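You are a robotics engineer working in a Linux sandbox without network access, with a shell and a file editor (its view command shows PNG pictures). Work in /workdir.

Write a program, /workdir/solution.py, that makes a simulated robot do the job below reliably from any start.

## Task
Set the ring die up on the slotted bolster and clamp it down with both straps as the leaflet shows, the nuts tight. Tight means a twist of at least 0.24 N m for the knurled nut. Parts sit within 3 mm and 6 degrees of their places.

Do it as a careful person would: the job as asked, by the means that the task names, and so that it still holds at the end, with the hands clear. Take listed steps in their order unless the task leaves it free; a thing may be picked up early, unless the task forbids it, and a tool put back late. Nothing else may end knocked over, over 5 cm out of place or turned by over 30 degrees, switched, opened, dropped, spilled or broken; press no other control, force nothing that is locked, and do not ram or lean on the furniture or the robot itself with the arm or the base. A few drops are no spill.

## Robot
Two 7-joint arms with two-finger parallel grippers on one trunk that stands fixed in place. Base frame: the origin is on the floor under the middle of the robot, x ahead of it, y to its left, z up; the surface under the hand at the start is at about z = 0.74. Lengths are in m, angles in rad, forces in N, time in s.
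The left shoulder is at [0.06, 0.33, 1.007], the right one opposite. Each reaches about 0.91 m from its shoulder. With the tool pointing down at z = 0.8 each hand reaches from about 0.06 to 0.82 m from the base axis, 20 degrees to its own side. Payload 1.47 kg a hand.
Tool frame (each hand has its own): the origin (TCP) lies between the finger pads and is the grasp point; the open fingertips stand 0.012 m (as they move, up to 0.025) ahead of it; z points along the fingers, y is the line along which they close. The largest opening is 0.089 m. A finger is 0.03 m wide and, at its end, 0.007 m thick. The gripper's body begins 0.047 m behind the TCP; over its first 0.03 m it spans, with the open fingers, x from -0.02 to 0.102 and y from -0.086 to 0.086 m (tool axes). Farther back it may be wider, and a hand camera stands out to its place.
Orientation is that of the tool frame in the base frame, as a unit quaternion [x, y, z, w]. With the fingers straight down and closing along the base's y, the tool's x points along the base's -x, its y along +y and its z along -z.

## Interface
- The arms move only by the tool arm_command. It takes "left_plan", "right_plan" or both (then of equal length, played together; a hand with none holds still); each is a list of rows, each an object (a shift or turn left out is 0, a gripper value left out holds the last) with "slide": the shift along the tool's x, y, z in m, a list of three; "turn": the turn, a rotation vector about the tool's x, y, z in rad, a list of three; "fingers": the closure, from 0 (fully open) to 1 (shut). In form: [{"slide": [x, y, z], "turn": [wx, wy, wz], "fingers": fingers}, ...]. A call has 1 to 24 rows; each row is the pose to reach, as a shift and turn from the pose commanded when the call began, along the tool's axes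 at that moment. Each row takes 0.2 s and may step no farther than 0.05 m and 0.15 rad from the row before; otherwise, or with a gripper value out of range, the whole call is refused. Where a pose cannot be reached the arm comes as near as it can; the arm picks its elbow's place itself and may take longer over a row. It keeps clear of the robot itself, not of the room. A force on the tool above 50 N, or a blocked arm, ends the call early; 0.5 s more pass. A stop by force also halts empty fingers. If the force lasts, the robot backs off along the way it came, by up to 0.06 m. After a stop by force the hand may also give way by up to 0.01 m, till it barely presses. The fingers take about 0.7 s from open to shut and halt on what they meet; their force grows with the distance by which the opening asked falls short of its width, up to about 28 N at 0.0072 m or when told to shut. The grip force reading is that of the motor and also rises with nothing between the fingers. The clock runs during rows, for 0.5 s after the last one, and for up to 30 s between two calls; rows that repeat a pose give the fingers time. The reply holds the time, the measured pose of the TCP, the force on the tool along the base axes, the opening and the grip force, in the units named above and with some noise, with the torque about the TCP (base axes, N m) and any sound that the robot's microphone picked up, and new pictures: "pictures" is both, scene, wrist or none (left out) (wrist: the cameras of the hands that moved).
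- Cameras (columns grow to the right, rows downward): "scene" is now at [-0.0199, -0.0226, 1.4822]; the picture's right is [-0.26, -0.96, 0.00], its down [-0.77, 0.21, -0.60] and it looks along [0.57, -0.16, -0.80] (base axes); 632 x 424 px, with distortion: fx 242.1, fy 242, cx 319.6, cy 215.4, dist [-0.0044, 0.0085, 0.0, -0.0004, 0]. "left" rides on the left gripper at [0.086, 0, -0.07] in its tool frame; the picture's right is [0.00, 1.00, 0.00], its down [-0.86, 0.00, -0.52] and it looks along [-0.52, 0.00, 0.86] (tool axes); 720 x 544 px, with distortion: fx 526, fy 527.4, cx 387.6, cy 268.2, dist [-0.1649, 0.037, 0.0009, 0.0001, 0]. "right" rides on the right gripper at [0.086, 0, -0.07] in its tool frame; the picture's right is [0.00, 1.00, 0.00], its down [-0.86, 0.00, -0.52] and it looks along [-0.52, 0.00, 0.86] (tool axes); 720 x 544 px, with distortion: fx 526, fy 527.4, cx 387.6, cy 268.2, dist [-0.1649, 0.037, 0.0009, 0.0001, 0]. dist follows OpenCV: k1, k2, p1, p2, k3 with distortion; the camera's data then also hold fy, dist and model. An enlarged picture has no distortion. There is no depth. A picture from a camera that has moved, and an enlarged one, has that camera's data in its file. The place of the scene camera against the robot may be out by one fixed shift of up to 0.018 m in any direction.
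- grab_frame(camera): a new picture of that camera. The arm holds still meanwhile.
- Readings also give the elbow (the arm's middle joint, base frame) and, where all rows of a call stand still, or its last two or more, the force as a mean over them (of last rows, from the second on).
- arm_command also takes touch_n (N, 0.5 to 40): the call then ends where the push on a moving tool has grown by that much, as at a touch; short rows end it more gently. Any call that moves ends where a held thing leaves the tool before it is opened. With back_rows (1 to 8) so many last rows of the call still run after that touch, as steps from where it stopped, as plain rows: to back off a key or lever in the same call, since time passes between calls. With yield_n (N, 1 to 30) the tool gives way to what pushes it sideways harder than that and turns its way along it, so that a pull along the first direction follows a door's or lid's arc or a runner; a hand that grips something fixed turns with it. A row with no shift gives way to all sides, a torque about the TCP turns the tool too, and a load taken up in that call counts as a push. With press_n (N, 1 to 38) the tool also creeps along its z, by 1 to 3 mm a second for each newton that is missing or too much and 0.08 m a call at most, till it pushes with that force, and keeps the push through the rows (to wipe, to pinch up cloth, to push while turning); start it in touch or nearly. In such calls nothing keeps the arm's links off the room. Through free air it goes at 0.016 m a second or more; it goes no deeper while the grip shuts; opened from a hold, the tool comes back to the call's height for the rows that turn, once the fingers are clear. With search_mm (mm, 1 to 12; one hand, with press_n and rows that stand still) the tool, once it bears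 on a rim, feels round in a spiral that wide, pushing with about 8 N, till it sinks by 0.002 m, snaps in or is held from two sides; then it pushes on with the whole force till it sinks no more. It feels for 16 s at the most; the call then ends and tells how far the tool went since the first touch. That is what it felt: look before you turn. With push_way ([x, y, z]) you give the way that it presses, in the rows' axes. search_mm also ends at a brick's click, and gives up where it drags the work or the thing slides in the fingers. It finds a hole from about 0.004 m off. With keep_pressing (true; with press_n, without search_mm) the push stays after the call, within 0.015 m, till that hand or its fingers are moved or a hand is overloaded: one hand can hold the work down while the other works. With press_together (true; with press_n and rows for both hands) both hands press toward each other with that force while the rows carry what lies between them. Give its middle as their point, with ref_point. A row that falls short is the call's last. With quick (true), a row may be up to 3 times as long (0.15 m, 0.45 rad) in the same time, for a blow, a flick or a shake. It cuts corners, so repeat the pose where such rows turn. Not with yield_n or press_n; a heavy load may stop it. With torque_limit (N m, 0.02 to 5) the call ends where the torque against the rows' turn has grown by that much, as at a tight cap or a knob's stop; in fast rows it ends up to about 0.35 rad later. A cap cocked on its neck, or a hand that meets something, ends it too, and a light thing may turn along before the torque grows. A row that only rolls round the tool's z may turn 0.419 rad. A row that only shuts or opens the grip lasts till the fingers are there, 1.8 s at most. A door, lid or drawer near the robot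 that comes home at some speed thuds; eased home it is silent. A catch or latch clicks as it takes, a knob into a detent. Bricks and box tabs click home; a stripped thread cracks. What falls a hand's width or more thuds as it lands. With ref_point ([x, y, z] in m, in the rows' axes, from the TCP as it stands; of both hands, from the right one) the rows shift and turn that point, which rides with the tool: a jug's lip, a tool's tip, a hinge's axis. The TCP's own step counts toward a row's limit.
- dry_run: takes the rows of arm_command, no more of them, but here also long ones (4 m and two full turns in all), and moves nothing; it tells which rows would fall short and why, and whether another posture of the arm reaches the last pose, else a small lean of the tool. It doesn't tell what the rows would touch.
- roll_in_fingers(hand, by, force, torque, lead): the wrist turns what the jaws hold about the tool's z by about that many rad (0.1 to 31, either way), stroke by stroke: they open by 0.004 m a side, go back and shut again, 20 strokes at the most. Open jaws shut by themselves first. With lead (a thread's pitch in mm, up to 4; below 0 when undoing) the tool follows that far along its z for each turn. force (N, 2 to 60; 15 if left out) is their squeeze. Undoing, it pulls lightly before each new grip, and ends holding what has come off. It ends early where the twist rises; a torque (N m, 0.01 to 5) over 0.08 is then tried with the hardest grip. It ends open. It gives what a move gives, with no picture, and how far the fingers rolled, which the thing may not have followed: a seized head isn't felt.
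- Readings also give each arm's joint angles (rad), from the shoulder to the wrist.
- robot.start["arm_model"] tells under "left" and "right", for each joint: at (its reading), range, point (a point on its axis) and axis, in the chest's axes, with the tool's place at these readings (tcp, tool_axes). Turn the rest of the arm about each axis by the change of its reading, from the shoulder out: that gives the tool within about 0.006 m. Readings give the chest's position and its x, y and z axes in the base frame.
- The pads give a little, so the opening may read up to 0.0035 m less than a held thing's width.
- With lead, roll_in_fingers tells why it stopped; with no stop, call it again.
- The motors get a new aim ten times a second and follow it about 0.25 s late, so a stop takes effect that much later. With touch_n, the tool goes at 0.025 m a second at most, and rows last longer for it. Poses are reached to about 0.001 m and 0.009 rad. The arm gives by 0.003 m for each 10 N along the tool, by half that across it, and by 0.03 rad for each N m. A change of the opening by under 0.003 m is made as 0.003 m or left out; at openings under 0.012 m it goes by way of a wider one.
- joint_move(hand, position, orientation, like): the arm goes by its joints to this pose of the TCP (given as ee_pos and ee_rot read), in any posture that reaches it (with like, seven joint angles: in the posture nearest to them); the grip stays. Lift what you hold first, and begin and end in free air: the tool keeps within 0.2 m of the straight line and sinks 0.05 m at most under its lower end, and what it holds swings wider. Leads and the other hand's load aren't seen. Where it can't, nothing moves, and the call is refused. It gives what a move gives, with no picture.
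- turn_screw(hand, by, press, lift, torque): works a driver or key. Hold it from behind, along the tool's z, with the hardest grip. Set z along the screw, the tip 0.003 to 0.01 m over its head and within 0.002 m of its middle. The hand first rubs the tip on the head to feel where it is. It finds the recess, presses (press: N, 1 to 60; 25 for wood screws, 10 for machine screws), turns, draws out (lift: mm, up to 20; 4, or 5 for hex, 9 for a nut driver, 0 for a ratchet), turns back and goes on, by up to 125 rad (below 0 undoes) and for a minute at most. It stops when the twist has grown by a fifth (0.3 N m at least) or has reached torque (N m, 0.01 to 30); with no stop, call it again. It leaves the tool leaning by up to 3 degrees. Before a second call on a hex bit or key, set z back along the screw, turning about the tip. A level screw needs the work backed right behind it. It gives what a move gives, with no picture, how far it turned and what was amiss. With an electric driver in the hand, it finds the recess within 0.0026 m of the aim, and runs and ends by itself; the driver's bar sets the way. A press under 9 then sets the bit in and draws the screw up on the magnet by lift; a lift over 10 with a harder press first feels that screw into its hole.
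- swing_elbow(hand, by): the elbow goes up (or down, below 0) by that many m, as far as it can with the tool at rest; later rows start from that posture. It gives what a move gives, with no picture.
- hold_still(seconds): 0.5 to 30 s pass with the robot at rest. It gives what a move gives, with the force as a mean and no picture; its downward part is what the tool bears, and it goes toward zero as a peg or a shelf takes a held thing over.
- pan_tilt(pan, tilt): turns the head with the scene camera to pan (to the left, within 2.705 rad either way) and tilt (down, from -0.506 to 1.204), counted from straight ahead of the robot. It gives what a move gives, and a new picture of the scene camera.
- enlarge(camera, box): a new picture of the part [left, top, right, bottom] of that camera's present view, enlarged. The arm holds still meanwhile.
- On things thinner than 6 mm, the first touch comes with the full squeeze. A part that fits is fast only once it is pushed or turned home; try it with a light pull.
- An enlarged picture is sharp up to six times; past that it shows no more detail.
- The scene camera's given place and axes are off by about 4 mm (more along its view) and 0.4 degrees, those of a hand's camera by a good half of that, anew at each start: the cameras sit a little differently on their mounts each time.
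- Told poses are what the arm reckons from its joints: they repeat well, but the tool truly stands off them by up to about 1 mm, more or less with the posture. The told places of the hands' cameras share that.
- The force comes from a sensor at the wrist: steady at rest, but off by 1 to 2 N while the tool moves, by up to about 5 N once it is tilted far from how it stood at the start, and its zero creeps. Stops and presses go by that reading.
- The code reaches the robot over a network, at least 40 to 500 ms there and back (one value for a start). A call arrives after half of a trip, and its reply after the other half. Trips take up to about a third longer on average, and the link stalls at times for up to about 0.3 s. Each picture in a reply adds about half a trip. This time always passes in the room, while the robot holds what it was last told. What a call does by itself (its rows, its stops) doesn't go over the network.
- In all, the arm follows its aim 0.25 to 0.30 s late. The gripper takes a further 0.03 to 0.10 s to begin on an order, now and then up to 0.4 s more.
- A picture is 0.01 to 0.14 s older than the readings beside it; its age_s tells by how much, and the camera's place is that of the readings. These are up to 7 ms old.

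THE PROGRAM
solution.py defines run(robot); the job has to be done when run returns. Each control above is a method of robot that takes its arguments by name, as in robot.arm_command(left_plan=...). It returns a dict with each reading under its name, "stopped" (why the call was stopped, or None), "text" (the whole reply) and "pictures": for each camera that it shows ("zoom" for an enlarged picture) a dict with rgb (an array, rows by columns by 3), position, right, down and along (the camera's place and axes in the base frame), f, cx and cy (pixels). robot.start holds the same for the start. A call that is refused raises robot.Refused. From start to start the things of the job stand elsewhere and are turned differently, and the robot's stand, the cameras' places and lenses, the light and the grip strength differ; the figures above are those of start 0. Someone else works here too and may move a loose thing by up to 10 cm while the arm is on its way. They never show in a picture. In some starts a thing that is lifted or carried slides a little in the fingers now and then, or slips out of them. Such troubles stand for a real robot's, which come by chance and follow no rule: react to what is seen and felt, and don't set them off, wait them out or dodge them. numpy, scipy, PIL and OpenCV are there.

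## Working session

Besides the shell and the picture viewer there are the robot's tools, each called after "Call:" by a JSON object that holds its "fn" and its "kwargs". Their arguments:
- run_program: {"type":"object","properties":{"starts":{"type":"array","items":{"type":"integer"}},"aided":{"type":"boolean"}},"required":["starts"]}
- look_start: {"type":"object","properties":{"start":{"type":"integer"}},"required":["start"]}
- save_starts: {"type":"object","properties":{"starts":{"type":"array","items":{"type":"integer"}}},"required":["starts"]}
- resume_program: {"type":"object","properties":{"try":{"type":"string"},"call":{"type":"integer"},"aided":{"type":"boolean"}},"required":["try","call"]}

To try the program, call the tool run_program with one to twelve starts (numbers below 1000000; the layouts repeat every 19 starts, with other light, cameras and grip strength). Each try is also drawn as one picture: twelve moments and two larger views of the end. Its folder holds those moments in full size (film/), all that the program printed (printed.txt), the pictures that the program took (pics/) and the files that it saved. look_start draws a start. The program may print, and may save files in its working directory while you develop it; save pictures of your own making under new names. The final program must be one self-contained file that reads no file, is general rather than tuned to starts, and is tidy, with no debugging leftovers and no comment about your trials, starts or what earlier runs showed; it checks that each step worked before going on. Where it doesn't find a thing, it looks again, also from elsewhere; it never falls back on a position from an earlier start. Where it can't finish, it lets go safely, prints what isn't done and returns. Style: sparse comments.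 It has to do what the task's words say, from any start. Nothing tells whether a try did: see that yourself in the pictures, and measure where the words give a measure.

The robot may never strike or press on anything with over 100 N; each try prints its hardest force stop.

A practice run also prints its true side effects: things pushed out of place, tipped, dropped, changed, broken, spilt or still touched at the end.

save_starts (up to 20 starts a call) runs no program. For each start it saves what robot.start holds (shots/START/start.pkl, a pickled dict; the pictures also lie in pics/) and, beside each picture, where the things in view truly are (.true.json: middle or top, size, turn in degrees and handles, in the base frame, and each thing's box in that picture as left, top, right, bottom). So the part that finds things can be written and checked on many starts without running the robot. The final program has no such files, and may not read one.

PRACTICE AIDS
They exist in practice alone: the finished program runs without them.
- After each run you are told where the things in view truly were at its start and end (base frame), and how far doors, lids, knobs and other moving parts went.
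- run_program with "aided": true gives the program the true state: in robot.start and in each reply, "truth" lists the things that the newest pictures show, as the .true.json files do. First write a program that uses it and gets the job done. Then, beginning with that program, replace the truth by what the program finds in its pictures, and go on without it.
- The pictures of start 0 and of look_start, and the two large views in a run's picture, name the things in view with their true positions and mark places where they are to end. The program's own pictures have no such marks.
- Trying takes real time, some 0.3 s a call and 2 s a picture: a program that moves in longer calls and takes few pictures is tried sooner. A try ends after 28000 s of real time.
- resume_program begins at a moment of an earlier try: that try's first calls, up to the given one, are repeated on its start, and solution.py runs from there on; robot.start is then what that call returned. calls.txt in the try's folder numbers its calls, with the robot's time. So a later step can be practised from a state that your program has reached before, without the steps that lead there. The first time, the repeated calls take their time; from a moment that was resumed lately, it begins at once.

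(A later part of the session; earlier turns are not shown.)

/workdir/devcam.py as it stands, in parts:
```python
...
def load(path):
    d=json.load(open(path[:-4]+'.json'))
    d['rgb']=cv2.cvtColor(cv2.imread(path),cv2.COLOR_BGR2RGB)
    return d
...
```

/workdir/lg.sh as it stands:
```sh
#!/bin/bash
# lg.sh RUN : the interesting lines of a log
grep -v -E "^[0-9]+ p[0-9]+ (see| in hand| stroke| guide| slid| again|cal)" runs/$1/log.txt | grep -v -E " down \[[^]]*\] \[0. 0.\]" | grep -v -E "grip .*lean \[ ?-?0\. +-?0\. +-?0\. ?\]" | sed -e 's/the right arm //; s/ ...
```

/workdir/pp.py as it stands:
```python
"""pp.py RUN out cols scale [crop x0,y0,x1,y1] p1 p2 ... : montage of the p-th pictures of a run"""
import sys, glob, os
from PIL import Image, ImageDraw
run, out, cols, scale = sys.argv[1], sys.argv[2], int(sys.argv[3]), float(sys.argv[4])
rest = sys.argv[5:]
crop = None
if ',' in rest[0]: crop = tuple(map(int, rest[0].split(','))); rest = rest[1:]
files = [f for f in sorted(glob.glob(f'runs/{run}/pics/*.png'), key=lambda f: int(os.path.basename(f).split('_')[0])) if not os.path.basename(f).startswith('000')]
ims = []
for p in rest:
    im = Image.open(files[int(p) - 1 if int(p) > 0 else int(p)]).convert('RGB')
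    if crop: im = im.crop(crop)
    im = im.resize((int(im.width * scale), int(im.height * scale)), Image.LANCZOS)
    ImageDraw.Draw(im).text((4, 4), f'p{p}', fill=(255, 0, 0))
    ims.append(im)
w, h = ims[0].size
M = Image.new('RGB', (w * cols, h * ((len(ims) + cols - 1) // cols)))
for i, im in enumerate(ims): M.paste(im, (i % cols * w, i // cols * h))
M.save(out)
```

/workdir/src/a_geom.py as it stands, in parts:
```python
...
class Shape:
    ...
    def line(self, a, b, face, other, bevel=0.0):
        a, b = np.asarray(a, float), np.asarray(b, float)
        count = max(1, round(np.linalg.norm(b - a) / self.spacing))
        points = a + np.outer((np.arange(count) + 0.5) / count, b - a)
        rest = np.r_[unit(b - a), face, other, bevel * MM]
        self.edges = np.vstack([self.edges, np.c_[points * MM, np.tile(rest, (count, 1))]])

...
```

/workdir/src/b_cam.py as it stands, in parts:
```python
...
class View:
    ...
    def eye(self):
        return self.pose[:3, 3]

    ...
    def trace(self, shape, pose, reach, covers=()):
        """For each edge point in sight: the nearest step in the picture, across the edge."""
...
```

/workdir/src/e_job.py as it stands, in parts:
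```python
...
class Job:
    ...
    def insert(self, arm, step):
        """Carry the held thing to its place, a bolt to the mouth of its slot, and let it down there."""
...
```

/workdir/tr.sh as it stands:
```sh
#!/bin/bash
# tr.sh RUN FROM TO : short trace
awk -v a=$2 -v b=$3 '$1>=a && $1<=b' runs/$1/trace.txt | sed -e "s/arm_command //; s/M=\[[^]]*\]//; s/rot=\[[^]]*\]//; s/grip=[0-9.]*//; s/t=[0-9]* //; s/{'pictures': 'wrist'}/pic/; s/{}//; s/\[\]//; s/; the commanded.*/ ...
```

```bash
cd /workdir; f(){ echo "== $1"; ./tr.sh 026_start$1 $2 $3 150 | sed -e 's/F=\[[^]]*\]//; s/right //'; }; f 0 249 250; f 3 306 308; f 3 333 337; f 17 314 318; f 17 349 353; f 13 36 44; f 2 198 201; ./lg.sh 026_start3 100 | sed -n '18,40p'
```

```text
== 0
249 p62 pos=[ 510.2 -313.3 771.5]  q=[-0.66 0.61 0.98 2.2 -1.25 1.16 -0.6 ] gap=35.8 
250 p62 pos=[ 411.8 -383.9 797.8]  q=[-2.13 0.8 1.36 2.82 -0.81 0.22 -0.83] gap=35.8 stopped in row 18 : the arm was blocked
== 3
306 p86 {'touch_n': 6} pos=[ 580.1 -447.5 763. ]  q=[-2.58 -0.9 2.53 2.48 0.27 -0.9 0.59] gap=88.8 
307 p86 pos=[ 579.9 -447.3 762.7]  q=[-2.57 -0.9 2.53 2.48 0.27 -0.9 0.59] gap=84.0 
308 p86 pos=[ 598.4 -491.1 777.9]  q=[-2.66 -0.89 2.44 2.41 0.09 -0.87 0.64] gap=84.0 
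== 3
333 p92 pos=[ 669.4 -529.1 762.7]  q=[-2.73 -1.14 2.4 2.1 0.11 -0.84 0.76] gap=84.0 
334 p92 pos=[ 669.1 -530.5 796.6]  q=[-3.05 -1.51 1.51 0.84 -1.54 -1.33 3.05] gap=84.0 
335 p92 {'touch_n': 15} pos=[ 669.2 -527.9 823.1]  q=[-3.06 -1.44 1.59 0.81 -1.65 -1.32 3.06] gap=84.0 
336 p92 pos=[ 665.8 -526.3 884.7]  q=[-3.06 -1.29 1.69 0.82 -1.8 -1.34 3.06] gap=84.0 
== 17
314 p90 pic pos=[497.4 -39.7 884.2]  q=[ 2.6 -0.93 -1.68 1.87 -0.97 1.31 -0.35] gap=39.6 
315 p90 pos=[555.6 60.4 838. ]  q=[ 3.06 -1.13 -1.89 1.39 -1.07 1.36 -0.6 ] gap=36.8 
316 p91 pic pos=[555.7 60.4 838.4]  q=[ 3.06 -1.13 -1.89 1.39 -1.07 1.36 -0.6 ] gap=36.8 
317 p91 pos=[551.4 74.7 835.3]  q=[ 3.06 -1.42 -1.56 1.34 -1.42 1.62 -0.53] gap=36.8 
318 p91 pos=[551.9 74.2 835.6]  q=[ 3.06 -1.41 -1.56 1.34 -1.42 1.62 -0.53] gap=36.8 
== 17
349 p97 pos=[511.8 91. 847.8]  q=[ 3.06 -1.38 -1.55 1.43 -1.38 1.62 1.41] gap=38.0 
350 p98 pic pos=[511.9 91. 847.8]  q=[ 3.06 -1.38 -1.55 1.43 -1.38 1.62 1.41] gap=38.0 
351 p98 pos=[514.2 90.9 847.1]  q=[ 3.06 -1.38 -1.55 1.43 -1.38 1.61 1.41] gap=38.0 
352 p98 pos=[514.3 90.8 847. ]  q=[ 3.06 -1.38 -1.55 1.43 -1.38 1.61 1.41] gap=38.0 
353 p98 pos=[515.3 89.9 860.4]  q=[ 3.06 -1.29 -1.61 1.42 -1.29 1.57 1.39] gap=38.0 
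== 13
36 p10 pos=[525.9 -5.3 771.6]  q=[ 0.6 1.09 0.17 0.93 -0.3 1.68 -0.24] gap=22.0 
37 p10 pos=[420.7 -19.3 785.7]  q=[ 0.83 0.31 0.09 2.56 -2.37 0.92 2.9 ] gap=22.0 
38 p10 pos=[420.8 -19.7 786. ]  q=[ 0.83 0.3 0.09 2.56 -2.36 0.91 2.9 ] gap=22.0 
39 p11 pic pos=[420.8 -19.7 786. ]  q=[ 0.83 0.3 0.09 2.56 -2.36 0.91 2.9 ] gap=22.0 
40 p11 pos=[ 321. -135. 796.9]  q=[ 0.64 0.19 -0.22 3.16 -0.34 -0.92 -0.05] gap=22.0 
41 p12 pic pos=[ 320.9 -135. 796.9]  q=[ 0.64 0.19 -0.22 3.16 -0.34 -0.92 -0.04] gap=22.0 
42 p12 pos=[ 320.8 -135. 797.7]  q=[ 0.64 0.18 -0.22 3.16 -0.34 -0.91 -0.04] gap=22.0 
43 p12 {'touch_n': 15} pos=[ 320.8 -135. 797.7]  q=[ 0.64 0.18 -0.22 3.16 -0.34 -0.91 -0.04] gap=22.0 
44 p12 pos=[ 320.9 -135. 797.7]  q=[ 0.64 0.18 -0.22 3.16 -0.34 -0.91 -0.04] gap=22.0 
== 2
198 p78 pos=[ 499.7 -0.2 1040.5]  q=[ 2.83 -0.56 -1.83 1.5 -0.55 1.49 0.99] gap=88.7 
199 p79 pic pos=[ 499.7 -0.3 1040.5]  q=[ 2.83 -0.56 -1.83 1.5 -0.55 1.49 0.99] gap=88.7 
200 p79 pos=[ 436. 93.6 1039.7]  q=[ 3.07 -0.83 -1.61 1.39 -0.83 1.66 0.08] gap=88.7 
201 p79 pos=[ 419.5 -308.9 939.4]  q=[ 1.61 -1.27 -1.11 2.36 -1.03 1.66 -0.32] gap=88.7 
117 p32 sits bolt [-0. 0.3 -0.4] [-0.3 -0.2 -2.8] 0.77
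124 p34 DROP holder 4 10
124 p34 TROUBLE the held thing left the tool
124 p34 lost holder [ 448.8 -219.4 795.9]
128 p35 found holder [ 409.7 -208.2 749.6] [ 0. 0. 10.] 0.86
141 p39 sits holder [ 0. -0. 0.] [ 0. 0. -0.1] 0.78
148 p41 DROP die 14 16
148 p41 TROUBLE the held thing left the tool
148 p41 lost die [ 544.9 -286.3 814.5]
154 p43 tracked die [ 568.5 -240.6 798.6] [ 0.1 0.2 10. ] 0.65
154 p43 relay die right 6.00
166 p46 put down [ 0.9 0.2 -2.8] lean [-0. 0.5 0. ] -0.12
179 p50 wring [-0.6 -0.4 -2.2] [ 0.1 0. -1.5]
180 p50 wring [-0.2 0.1 -3.6] [ 0.4 -0.2 -1.7]
184 p51 sits die [-0.5 0.9 0. ] [0. 0. 0.] 0.73
197 p55 sits heel [-0.8 0. 0. ] [0. 0. 0.1] 0.60
204 p57 DROP heel 4 12
204 p57 TROUBLE the held thing left the tool
204 p57 lost heel [402.9 -24.3 795.8]
208 p58 found heel [374.2 15.6 752.6] [-1.6 9.9 0. ] 0.64
208 p58 relay heel right 6.00
213 p59 grip heel room 6.00 gap 36.00 lean [ 0. -5.6 -0. ] -0.87
217 p60 put down [0.5 0.4 0.4] lean [ 0. 10.5 -0. ] -0.78
```

```bash
cd /workdir; cat > kin.py <<'E'
import pickle, re, numpy as np
from scipy.spatial.transform import Rotation as Rot
M=pickle.load(open('/workdir/shots/0/start.pkl','rb'))['arm_model']
def fk(q,hand='right'):
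    m=M[hand]; T=np.eye(4); pts=[]
    for a,p,ax,x in zip(m['at'],m['point'],m['axis'],q):
        pts.append((T@np.r_[p,1])[:3]+(0,0,1.007))
        S=np.eye(4); S[:3,:3]=Rot.from_rotvec(np.array(ax)/np.linalg.norm(ax)*(x-a)).as_matrix(); S[:3,3]=p-S[:3,:3]@p; T=T@S
    E=np.eye(4); E[:3,:3]=np.array(m['tool_axes']).T; E[:3,3]=m['tcp']
    E=T@E; E[2,3]+=1.007
    return E,np.array(pts)
def swivel(q,hand='right'):
    E,P=fk(q,hand); s,e,w=P[0],P[3],P[4]
    u=(w-s)/np.linalg.norm(w-s); up=np.array([0,0,1.])-u*u[2]; up/=np.linalg.norm(up)
    return np.arctan2((e-s)@np.cross(up,u),(e-s)@up)
def rows(run):
    for l in open(f'/workdir/runs/{run}/trace.txt'):
        m=re.search(r'q=\[([^\]]*)\]',l)
        if m: yield int(l.split()[0]),l.split()[4],np.array(m.group(1).split(),float),l
E
python3 - <<'E'
import sys; sys.path.insert(0,'/workdir')
from kin import *
import matplotlib; matplotlib.use('Agg'); import matplotlib.pyplot as plt
fig,ax=plt.subplots(5,1,figsize=(15,11))
for a,s in zip(ax,(10,18,17,2,0)):
    R=[r for r in rows(f'026_start{s}') if r[1]=='right']
    c=[r[0] for r in R]; Q=np.array([r[2] for r in R])
    a.plot(c,[swivel(q) for q in Q],'k',lw=2,label='swivel')
    for j in (0,1,2,4,5): a.plot(c,Q[:,j],lw=0.8,label=f'q{j+1}')
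    a.plot(c,[np.arccos(-fk(q)[0][2,2]) for q in Q],'m--',label='lean')
    a.set_title(s); a.grid()
ax[0].legend(ncol=7); plt.tight_layout(); plt.savefig('/workdir/dbg/a.png',dpi=90)
E
```

```text
Traceback (most recent call last):
  File "<stdin>", line 3, in <module>
ModuleNotFoundError: No module named 'matplotlib'
```

View /workdir/dbg/a.png

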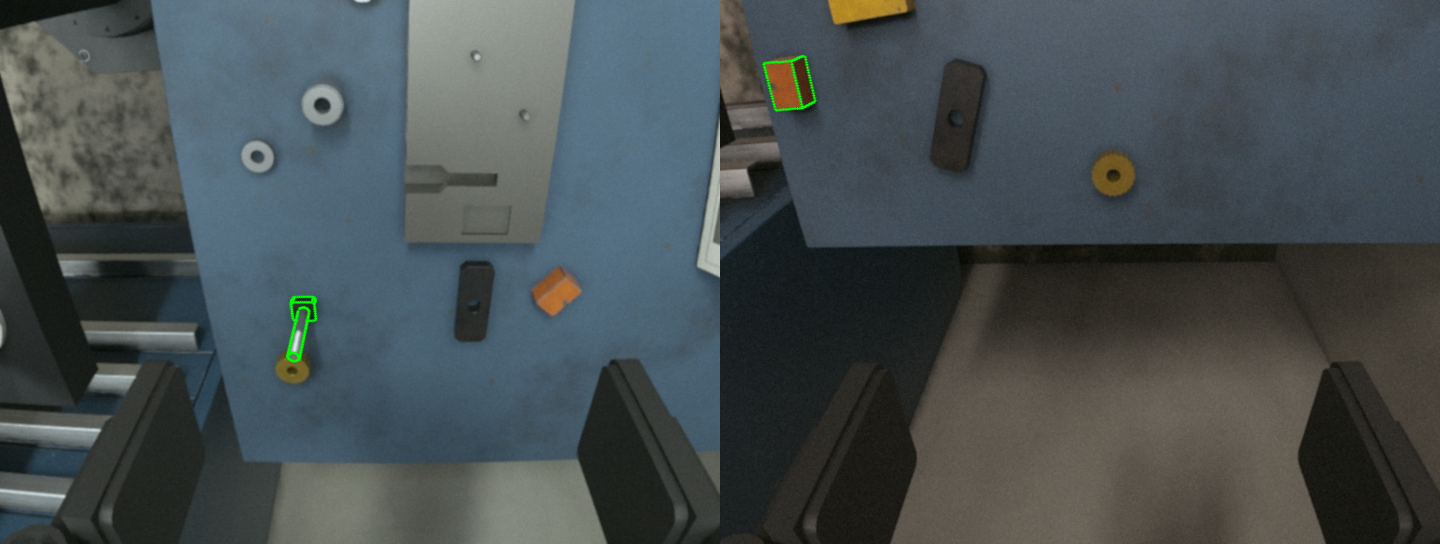

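```bash
cd /workdir; cat > plotq.py <<'E'
import sys; sys.path.insert(0,'/workdir')
from kin import *
import cv2
ims=[]
for run in sys.argv[1:]:
    R=[r for r in rows(run) if r[1]=='right']
    c=np.array([r[0] for r in R]); Q=np.array([r[2] for r in R])
    im=np.full((210,1400,3),255,np.uint8)
    X=lambda c:(c/660*1380+10)
    for v in range(-3,4): cv2.line(im,(0,105-v*32),(1400,105-v*32),(220,220,220) if v else (150,150,150),1)
    for k in range(0,660,50): cv2.putText(im,str(k),(int(X(k)),205),0,0.35,(0,0,0))
    for n,(name,y,col,w) in enumerate([('swivel',[swivel(q) for q in Q],(0,0,0),2),('q1',Q[:,0],(255,0,0),1),('q2',Q[:,1],(0,160,0),1),('q3',Q[:,2],(0,0,255),1),('q6',Q[:,5],(0,180,220),1),('lean',[np.arccos(min(1,-fk(q)[0][2,2])) for q in Q],(255,0,255),1)]):
        cv2.polylines(im,[np.c_[X(c),105-32*np.array(y)].astype(np.int32)],False,col,w,cv2.LINE_AA)
        cv2.putText(im,name,(1000+60*n,12),0,0.45,col)
    cv2.putText(im,run,(5,12),0,0.45,(0,0,0)); ims.append(im)
cv2.imwrite('/workdir/dbg/a.png',np.vstack(ims))
E
python3 plotq.py 026_start{10,18,17,2,0}
```

```text
(no output)
```

View /workdir/dbg/a.png

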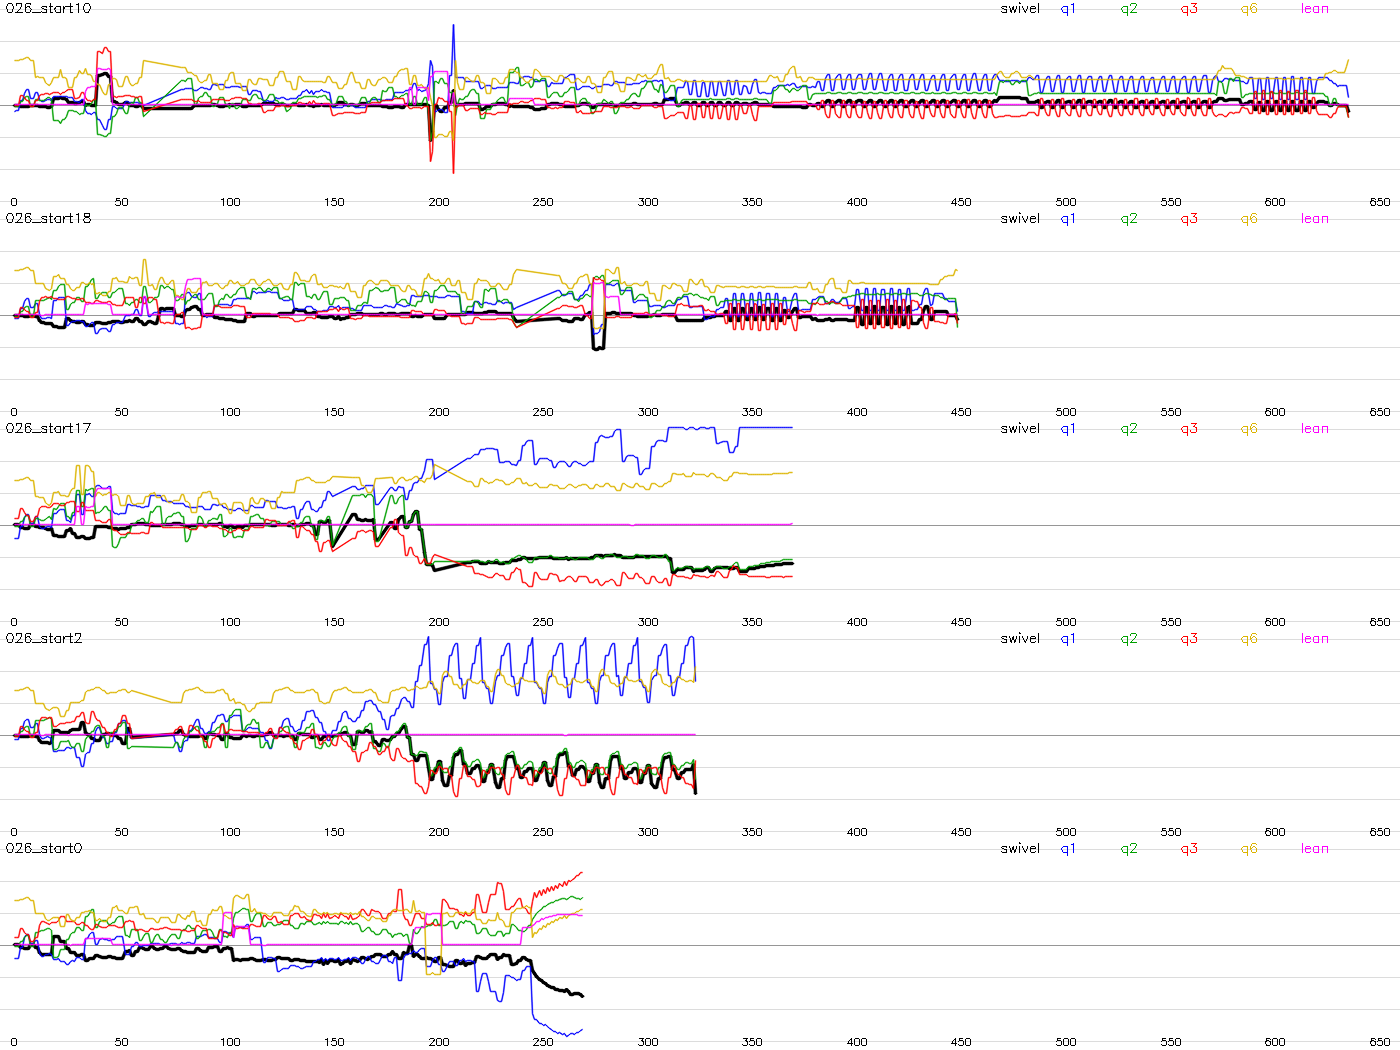

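```bash
cd /workdir; ls runs/026_start9/film; python3 - <<'E'
from PIL import Image
im=Image.open('runs/026_start9/film.png'); print(im.size)
im.thumbnail((1500,1500)); im.save('dbg/a.png')
E
```

```text
00_0s.png
01_14s.png
02_27s.png
03_48s.png
04_62s.png
05_74s.png
06_93s.png
07_106s.png
08_120s.png
09_138s.png
10_154s.png
11_171s.png
(1280, 1000)
```

View /workdir/dbg/a.png

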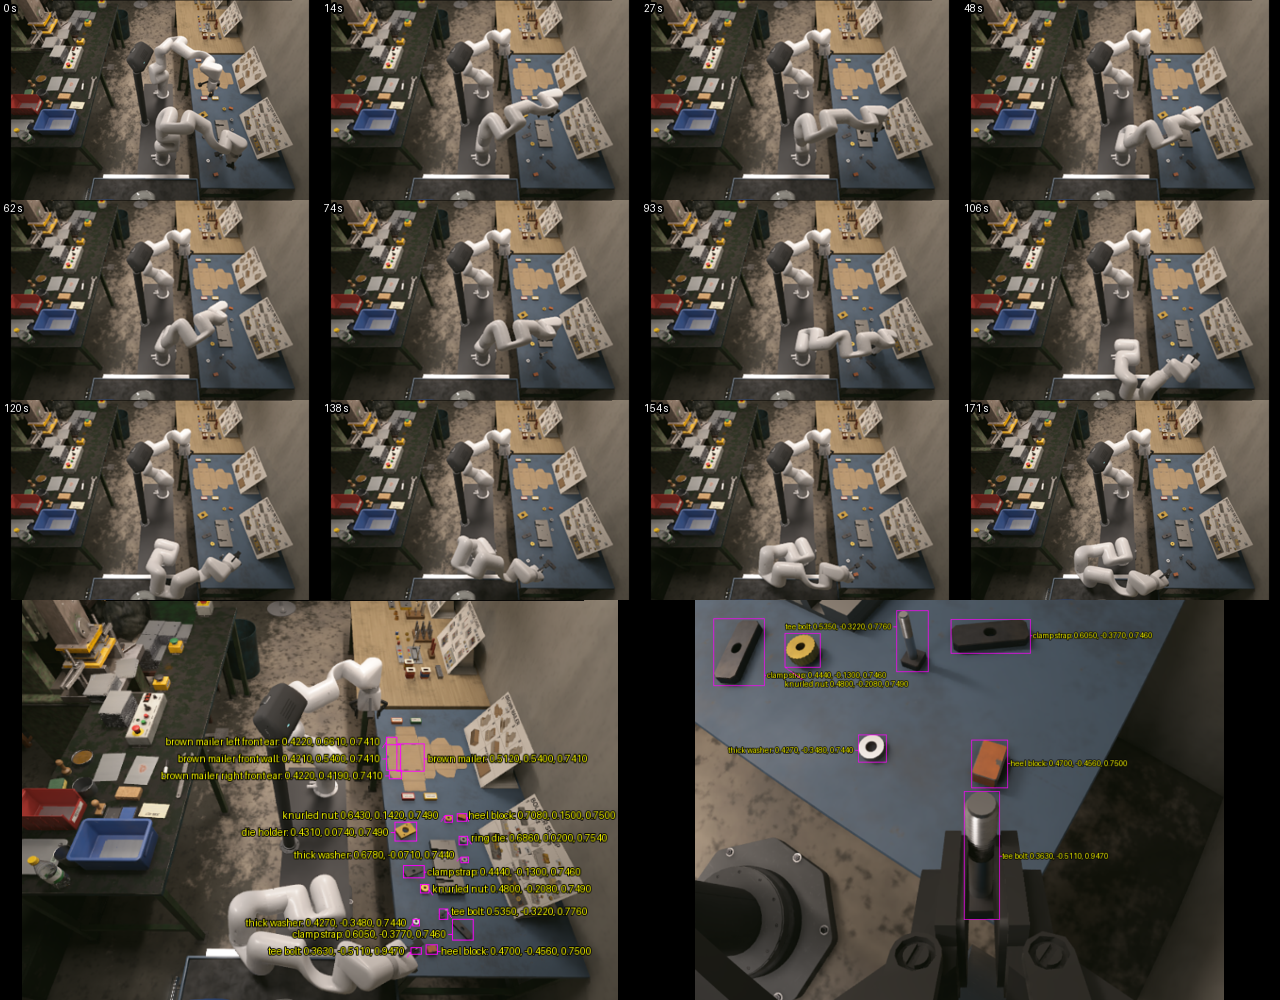

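```bash
cd /workdir; grep -E "stroke|again|TROUBLE|DROP|nut" runs/026_start10/log.txt | awk '$1>300' | sed -e 's/  */ /g' | cut -c1-95 | awk '!/stroke/ || NR%3==0 || /True/' | head -70; echo; ./lg.sh 026_start17 100 | sed -n '8,34p'
```

```text
303 p82 see nut [-0.4 -1.2 0. ] 0.84
306 p82 grip nut room 6.00 gap 34.00 lean [0. 0. 0.] -0.40
308 p83 DROP nut 3 13
308 p83 TROUBLE the right arm the held thing left the tool
308 p83 lost nut [508. 61.2 789.3]
312 p84 found nut [509.6 37.2 748.8] [ 0. 0. 10.] 0.62
314 p85 see nut [ 0.2 -0.5 0. ] 0.89
317 p85 grip nut room 6.00 gap 33.10 lean [0. 0. 0.] -0.43
323 p87 stroke 2.59 37.70 False False [-2.2 -1.6 1.6] 32.90
335 p87 stroke 16.99 37.70 False False [-1.4 -0.5 0.3] 34.00
347 p87 stroke 31.38 37.70 False False [-2.3 -0.5 2.1] 32.90
356 p87 stroke 38.34 37.70 True False [-4.8 -4.1 2.5] 32.90
360 p87 stroke 38.40 37.70 True True [1.2 2.1 0.2] 32.90
361 p87 again True [-0.1 -0.2 -0.3]
364 p88 sits nut [-0.8 1. 0. ] [0. 0. 0.] 0.82
366 p89 see nut [-1.1 -1.7 0. ] 0.79
369 p89 grip nut room 0.75 gap 33.60 lean [0. 0. 0.] -0.78
371 p90 DROP nut 9 10
371 p90 TROUBLE the right arm the held thing left the tool
371 p90 lost nut [508.3 35.4 783.1]
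375 p91 found nut [504.7 41.8 748.8] [ 0. 0. 10.] 0.68
377 p92 see nut [-0.2 -1.5 0. ] 0.76
380 p92 grip nut room 6.00 gap 34.00 lean [0. 0. 0.] -0.92
391 p94 stroke 4.58 4.19 True False [-0.1 0.9 0.1] 34.00
396 p94 stroke 7.96 4.19 True False [0.2 0.9 0.4] 32.90
401 p94 stroke 11.34 4.19 True False [-0.4 0.4 0.1] 34.00
406 p94 stroke 14.73 4.19 True False [-0.5 0.8 0.3] 33.10
411 p94 stroke 18.12 4.19 True False [0. 0.5 0.2] 34.00
416 p94 stroke 21.50 4.19 True False [-0.4 0.4 0.6] 33.10
421 p94 stroke 24.89 4.19 True False [0.2 0.8 0. ] 33.60
426 p94 stroke 28.28 4.19 True False [-0.4 0.7 0.1] 33.60
431 p94 stroke 31.67 4.19 True False [-0.2 0.1 0.3] 33.60
436 p94 stroke 35.05 4.19 True False [0.6 0.5 0.4] 33.60
441 p94 stroke 38.45 4.19 True False [0.4 3.3 0.5] 34.50
446 p94 stroke 41.84 4.19 True False [0.2 0.5 0.5] 33.60
451 p94 stroke 45.22 4.19 True False [0.3 0.7 0.4] 33.60
456 p94 stroke 48.61 4.19 True False [0. 0.8 0. ] 33.60
461 p94 stroke 52.00 4.19 True False [-0.2 0.4 0.6] 34.00
466 p94 stroke 55.38 4.19 True False [0.2 0.3 0.3] 33.10
471 p94 stroke 58.77 4.19 True False [0.1 0.5 0.3] 34.00
471 p94 TROUBLE the nut did not come tight
480 p96 see nut [-0.9 -2.7 0. ] 0.67
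482 p97 see nut [0.6 1.4 0. ] 0.67
485 p97 grip nut room 6.00 gap 34.00 lean [0. 0. 0.] 2.28
491 p99 stroke 0.76 3.78 False False [ 0. -0.1 0.9] 34.00
496 p99 stroke 4.14 3.78 True False [ 0.7 0.7 -0.1] 32.90
501 p99 stroke 7.52 3.78 True False [0.4 0.4 0.4] 34.00
506 p99 stroke 10.89 3.78 True False [0.2 0.8 0.1] 33.10
511 p99 stroke 14.27 3.78 True False [0.2 0.3 0.3] 34.00
516 p99 stroke 17.65 3.78 True False [-0.1 0.4 0.2] 33.10
521 p99 stroke 21.02 3.78 True False [-0.4 0.9 0.3] 33.60
526 p99 stroke 24.40 3.78 True False [-0.2 0.4 0.4] 33.60
531 p99 stroke 27.78 3.78 True False [0.1 0.3 0.3] 33.60
536 p99 stroke 31.16 3.78 True False [0.6 1.4 2.3] 34.00
541 p99 stroke 34.54 3.78 True False [0.2 0.5 0.2] 33.10
546 p99 stroke 37.92 3.78 True False [0.2 0.7 0. ] 34.00
551 p99 stroke 41.29 3.78 True False [-0.3 0.6 -0.1] 33.10
556 p99 stroke 44.67 3.78 True False [0. 0.2 0.1] 34.00
561 p99 stroke 48.05 3.78 True False [0.2 0.7 0.1] 33.10
566 p99 stroke 51.42 3.78 True False [0.2 0.3 0.1] 34.00
571 p99 stroke 54.80 3.78 True False [0.5 0.6 0.3] 33.60
576 p99 stroke 58.18 3.78 True False [-0.1 0.9 0.3] 33.60
576 p99 TROUBLE the nut did not come tight
578 p99 TROUBLE the right arm stopped in row 6 (right hand): the held thing left the tool; the 
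578 p99 lost nut [565.3 2.3 829.6]
582 p100 found nut [590.4 37.8 748.8] [ 0. 0. 10.] 0.91
584 p101 see nut [0. 0.4 0. ] 0.86
587 p101 grip nut room 6.00 gap 33.10 lean [0. 0. 0.] 2.28
593 p103 stroke 1.28 37.69 False False [ 0.2 0.7 -0.1] 33.10
605 p103 stroke 15.66 37.69 False False [0. 1.1 0.2] 34.00

66 p18 sits bolt [-0.9 0.2 0. ] [ 0. 0. -1.7] 0.79
83 p22 sits bolt [-0.4 0.2 0. ] [0. 0. 0.] 0.80
90 p24 DROP holder 15 18
90 p24 TROUBLE the held thing left the tool
90 p24 lost holder [462.1 -94.7 816.7]
96 p26 tracked holder [474.8 -80.1 777.7] [ 0. -0. 10.] 0.87
96 p26 relay holder right 6.00
105 p28 put down [-0.3 -0.1 -0.8] lean [ 0. 0. -0.] 1.87
121 p33 sits holder [ 0.4 -0. 0. ] [ 0. 0. -0.1] 0.91
128 p35 DROP die 10 11
128 p35 TROUBLE the held thing left the tool
128 p35 lost die [419.1 -70.5 811.5]
153 p46 tracked die [464.3 266. 761.8] [0.2 7.7 6.4] 0.61
153 p46 relay die left 6.00
159 p48 lost die [464. 255.3 752.8]
159 p48 TROUBLE the die is not where it was
167 p50 tracked die [356.9 272.2 761.3] [ -0.2 -10. 0.1] 0.52
167 p50 relay die right 6.00
172 p51 TROUBLE the die is not between the fingers
174 p51 relay die left 6.00
178 p52 lost die [357.2 286.3 761.1]
178 p52 TROUBLE the die is not where it was
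197 p59 tracked die [ 253.4 -124.4 773.3] [-8. 0.2 6. ] 0.60
197 p59 relay die right 6.00
200 p60 lost die [ 264.6 -124.6 764.9]
200 p60 found die [277.5 -37.6 756.2] [-6.6 -7.5 0. ] 0.70
200 p60 TROUBLE the die is not where it was
```

```bash
cd /workdir; awk '$1>=376 && $1<=392 || $1>=471 && $1<=492' runs/026_start10/log.txt | cut -c1-120; python3 - <<E
import json
L=[json.loads(l) for l in open('runs/026_start10/truth.txt')]
for p,ts in L:
    if p in (92,93,94,95,96,98,99,100): print(p,[t[1:] for t in ts if t[0] in('knurled nut',)],[t[1:] for t in ts if t[0] in('tee bolt',)])
E
./tr.sh 026_start10 383 391 150;  python3 pp.py 026_start10 dbg/a.png 3 0.7 93 94 95 96 98 99
```

```text
377 p92 see nut [-0.2 -1.5  0. ]  0.76
380 p92 grip nut room 6.00 gap 34.00 lean [0. 0. 0.] -0.92
381 p93  in hand [-1.   0.5] 0.10 0.60 34.00
383 p94  in hand [ 0.5 -0.5] -0.00 0.54 33.60
383 p94  guide [-71.9   9.5   8. ] 0.76
385 p94  down [0.2 0.6 0.3] [0. 0.] [0.  0.8 0.3] 33.60
386 p94  stroke 1.19 4.19 False False [0.2 0.1 0.7] 33.60
391 p94  stroke 4.58 4.19 True False [-0.1  0.9  0.1] 34.00
471 p94  stroke 58.77 4.19 True False [0.1 0.5 0.3] 34.00
471 p94 TROUBLE the nut did not come tight
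477 p95 put down [ 1.2  0.1 -0.7] lean [ 0.  0. -0.] 2.31
480 p96 see nut [-0.9 -2.7  0. ]  0.67
482 p97 see nut [0.6 1.4 0. ]  0.67
485 p97 grip nut room 6.00 gap 34.00 lean [0. 0. 0.] 2.28
486 p98  in hand [-1.5  0. ] -0.13 0.58 34.00
488 p99  in hand [0.1 0.1] -0.19 0.63 34.00
488 p99  guide [-71.9   9.5   8. ] 0.72
490 p99  down [0.3 0.6 0.2] [0. 0.] [0.  0.3 0.3] 34.00
491 p99  stroke 0.76 3.78 False False [ 0.  -0.1  0.9] 34.00
92 [[[0.504, 0.039, 0.749], 95.0, 180]] [[[0.498, -0.038, 0.784], 90.0, 0], [[0.499, -0.181, 0.785], 0.0, 0]]
93 [[[0.505, 0.04, 0.749], 95.0, 180]] [[[0.498, -0.038, 0.784], 90.0, 0], [[0.499, -0.181, 0.785], 0.0, 0]]
94 [[[0.475, -0.077, 0.858], 67.0, 180], [[0.499, -0.181, 0.815], 41.0, 0]] [[[0.498, -0.038, 0.784], 90.0, 0], [[0.499, -0.181, 0.785], 0.0, 0]]
95 [[[0.615, -0.015, 0.819], -45.0, 180]] [[[0.499, -0.038, 0.784], 90.0, 0], [[0.499, -0.181, 0.785], 0.0, 0]]
96 [[[0.607, -0.048, 0.749], -45.0, 180]] [[[0.499, -0.038, 0.784], 90.0, 0], [[0.499, -0.181, 0.785], 0.0, 0]]
98 [[[0.607, -0.047, 0.749], -45.0, 180]] [[[0.499, -0.038, 0.784], 90.0, 0], [[0.499, -0.181, 0.785], 0.0, 0]]
99 [[[0.475, 0.002, 0.859], -2.0, 180]] [[[0.499, -0.038, 0.784], 90.0, 0], [[0.499, -0.181, 0.785], 0.0, 0]]
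100 [[[0.59, 0.038, 0.749], 134.0, 0]] [[[0.498, -0.038, 0.784], 88.0, 0], [[0.499, -0.181, 0.785], 0.0, 0]]
383 p94 right pic pos=[475.2 -76.8 877.8] F=[0.0, 0.8, -0.8] q=[ 0.55 0.16 0. 2.11 0. 0.87 -0.5 ] gap=33.6 
384 p94 right pos=[498. -38.3 852.8] F=[-0.3, 0.5, -0.6] q=[ 0.57 0.32 0.02 1.97 -0.01 0.85 -0.46] gap=33.6 
385 p94 right {'touch_n': 4.5} pos=[498.6 -38. 834.6] F=[0.0, 0.8, 0.3] q=[ 0.56 0.35 0.02 1.98 -0.01 0.8 -0.45] gap=33.6 stopped in row 14 : the forc
386 p94 right {'torque_limit': 0.185} pos=[498.5 -39.7 834.3] F=[0.2, 0.1, 0.7] q=[ 0.72 0.35 -0.14 1.99 0.07 0.8 0.68] gap=33.6 
387 p94 right pos=[498.1 -39.6 833.5] F=[-0.3, 0.6, 0.3] q=[ 0.72 0.35 -0.14 1.99 0.07 0.8 0.68] gap=46.0 
388 p94 right pos=[497.9 -39.2 833.8] F=[-0.1, 0.7, 0.3] q=[ 0.46 0.35 0.14 1.99 -0.07 0.8 -0.94] gap=46.0 
389 p94 right pos=[498.1 -39.1 833.9] F=[0.2, 1.0, 0.2] q=[ 0.46 0.35 0.13 1.99 -0.07 0.8 -0.94] gap=34.0 
390 p94 right {'torque_limit': 0.37} pos=[498.4 -38.9 834. ] F=[-0.7, 0.9, 0.4] q=[ 0.82 0.36 -0.25 1.99 0.12 0.8 1.39] gap=34.0 
391 p94 right {'torque_limit': 0.37} pos=[498.3 -39.4 834. ] F=[-0.1, 0.9, 0.1] q=[ 0.95 0.38 -0.39 1.99 0.19 0.81 2.27] gap=34.0 
```

View /workdir/dbg/a.png

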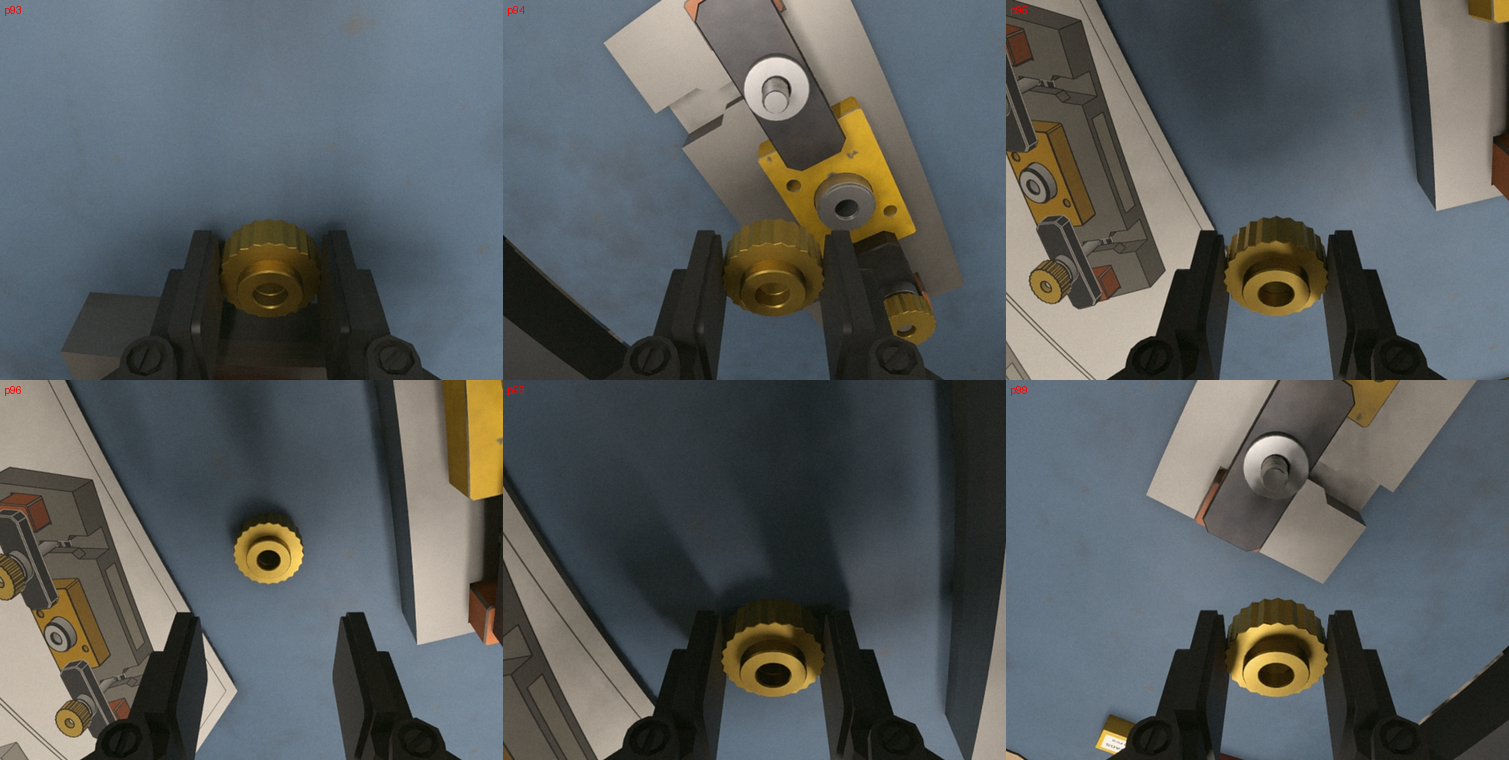

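```bash
cd /workdir && ls && cat build.sh && wc -l src/*.py
```

```text
__pycache__
build.sh
dbg
devcam.py
devlib.py
dropall.py
kin.py
lg.sh
log.txt
mont.py
pics
plotq.py
pp.py
runs
shots
solution.py
src
src_v1
src_v2a
start0
survey_dev.py
tr.sh
#!/bin/bash
# build.sh [final] | build.sh resume RUN CALL [experiment.py]
cd /workdir
if [ "$1" = final ]; then cat src/[a-y]*.py | grep -v '#dev$' > solution.py
else
  cat src/*.py > solution.py
  if [ "$1" = resume ]; then echo "_RESUME = '/workdir/runs/$2/state_$3.pkl'" >> solution.py; [ -n "$4" ] && cat $4 >> solution.py; fi
  if [ "$1" = exp ]; then cat $2 >> solution.py; fi
fi
python3 -m py_compile solution.py && wc -l solution.py
  228 src/a_geom.py
  215 src/b_cam.py
  336 src/c_bench.py
  204 src/d_arm.py
  591 src/e_job.py
   89 src/z_dev.py
 1663 total
```

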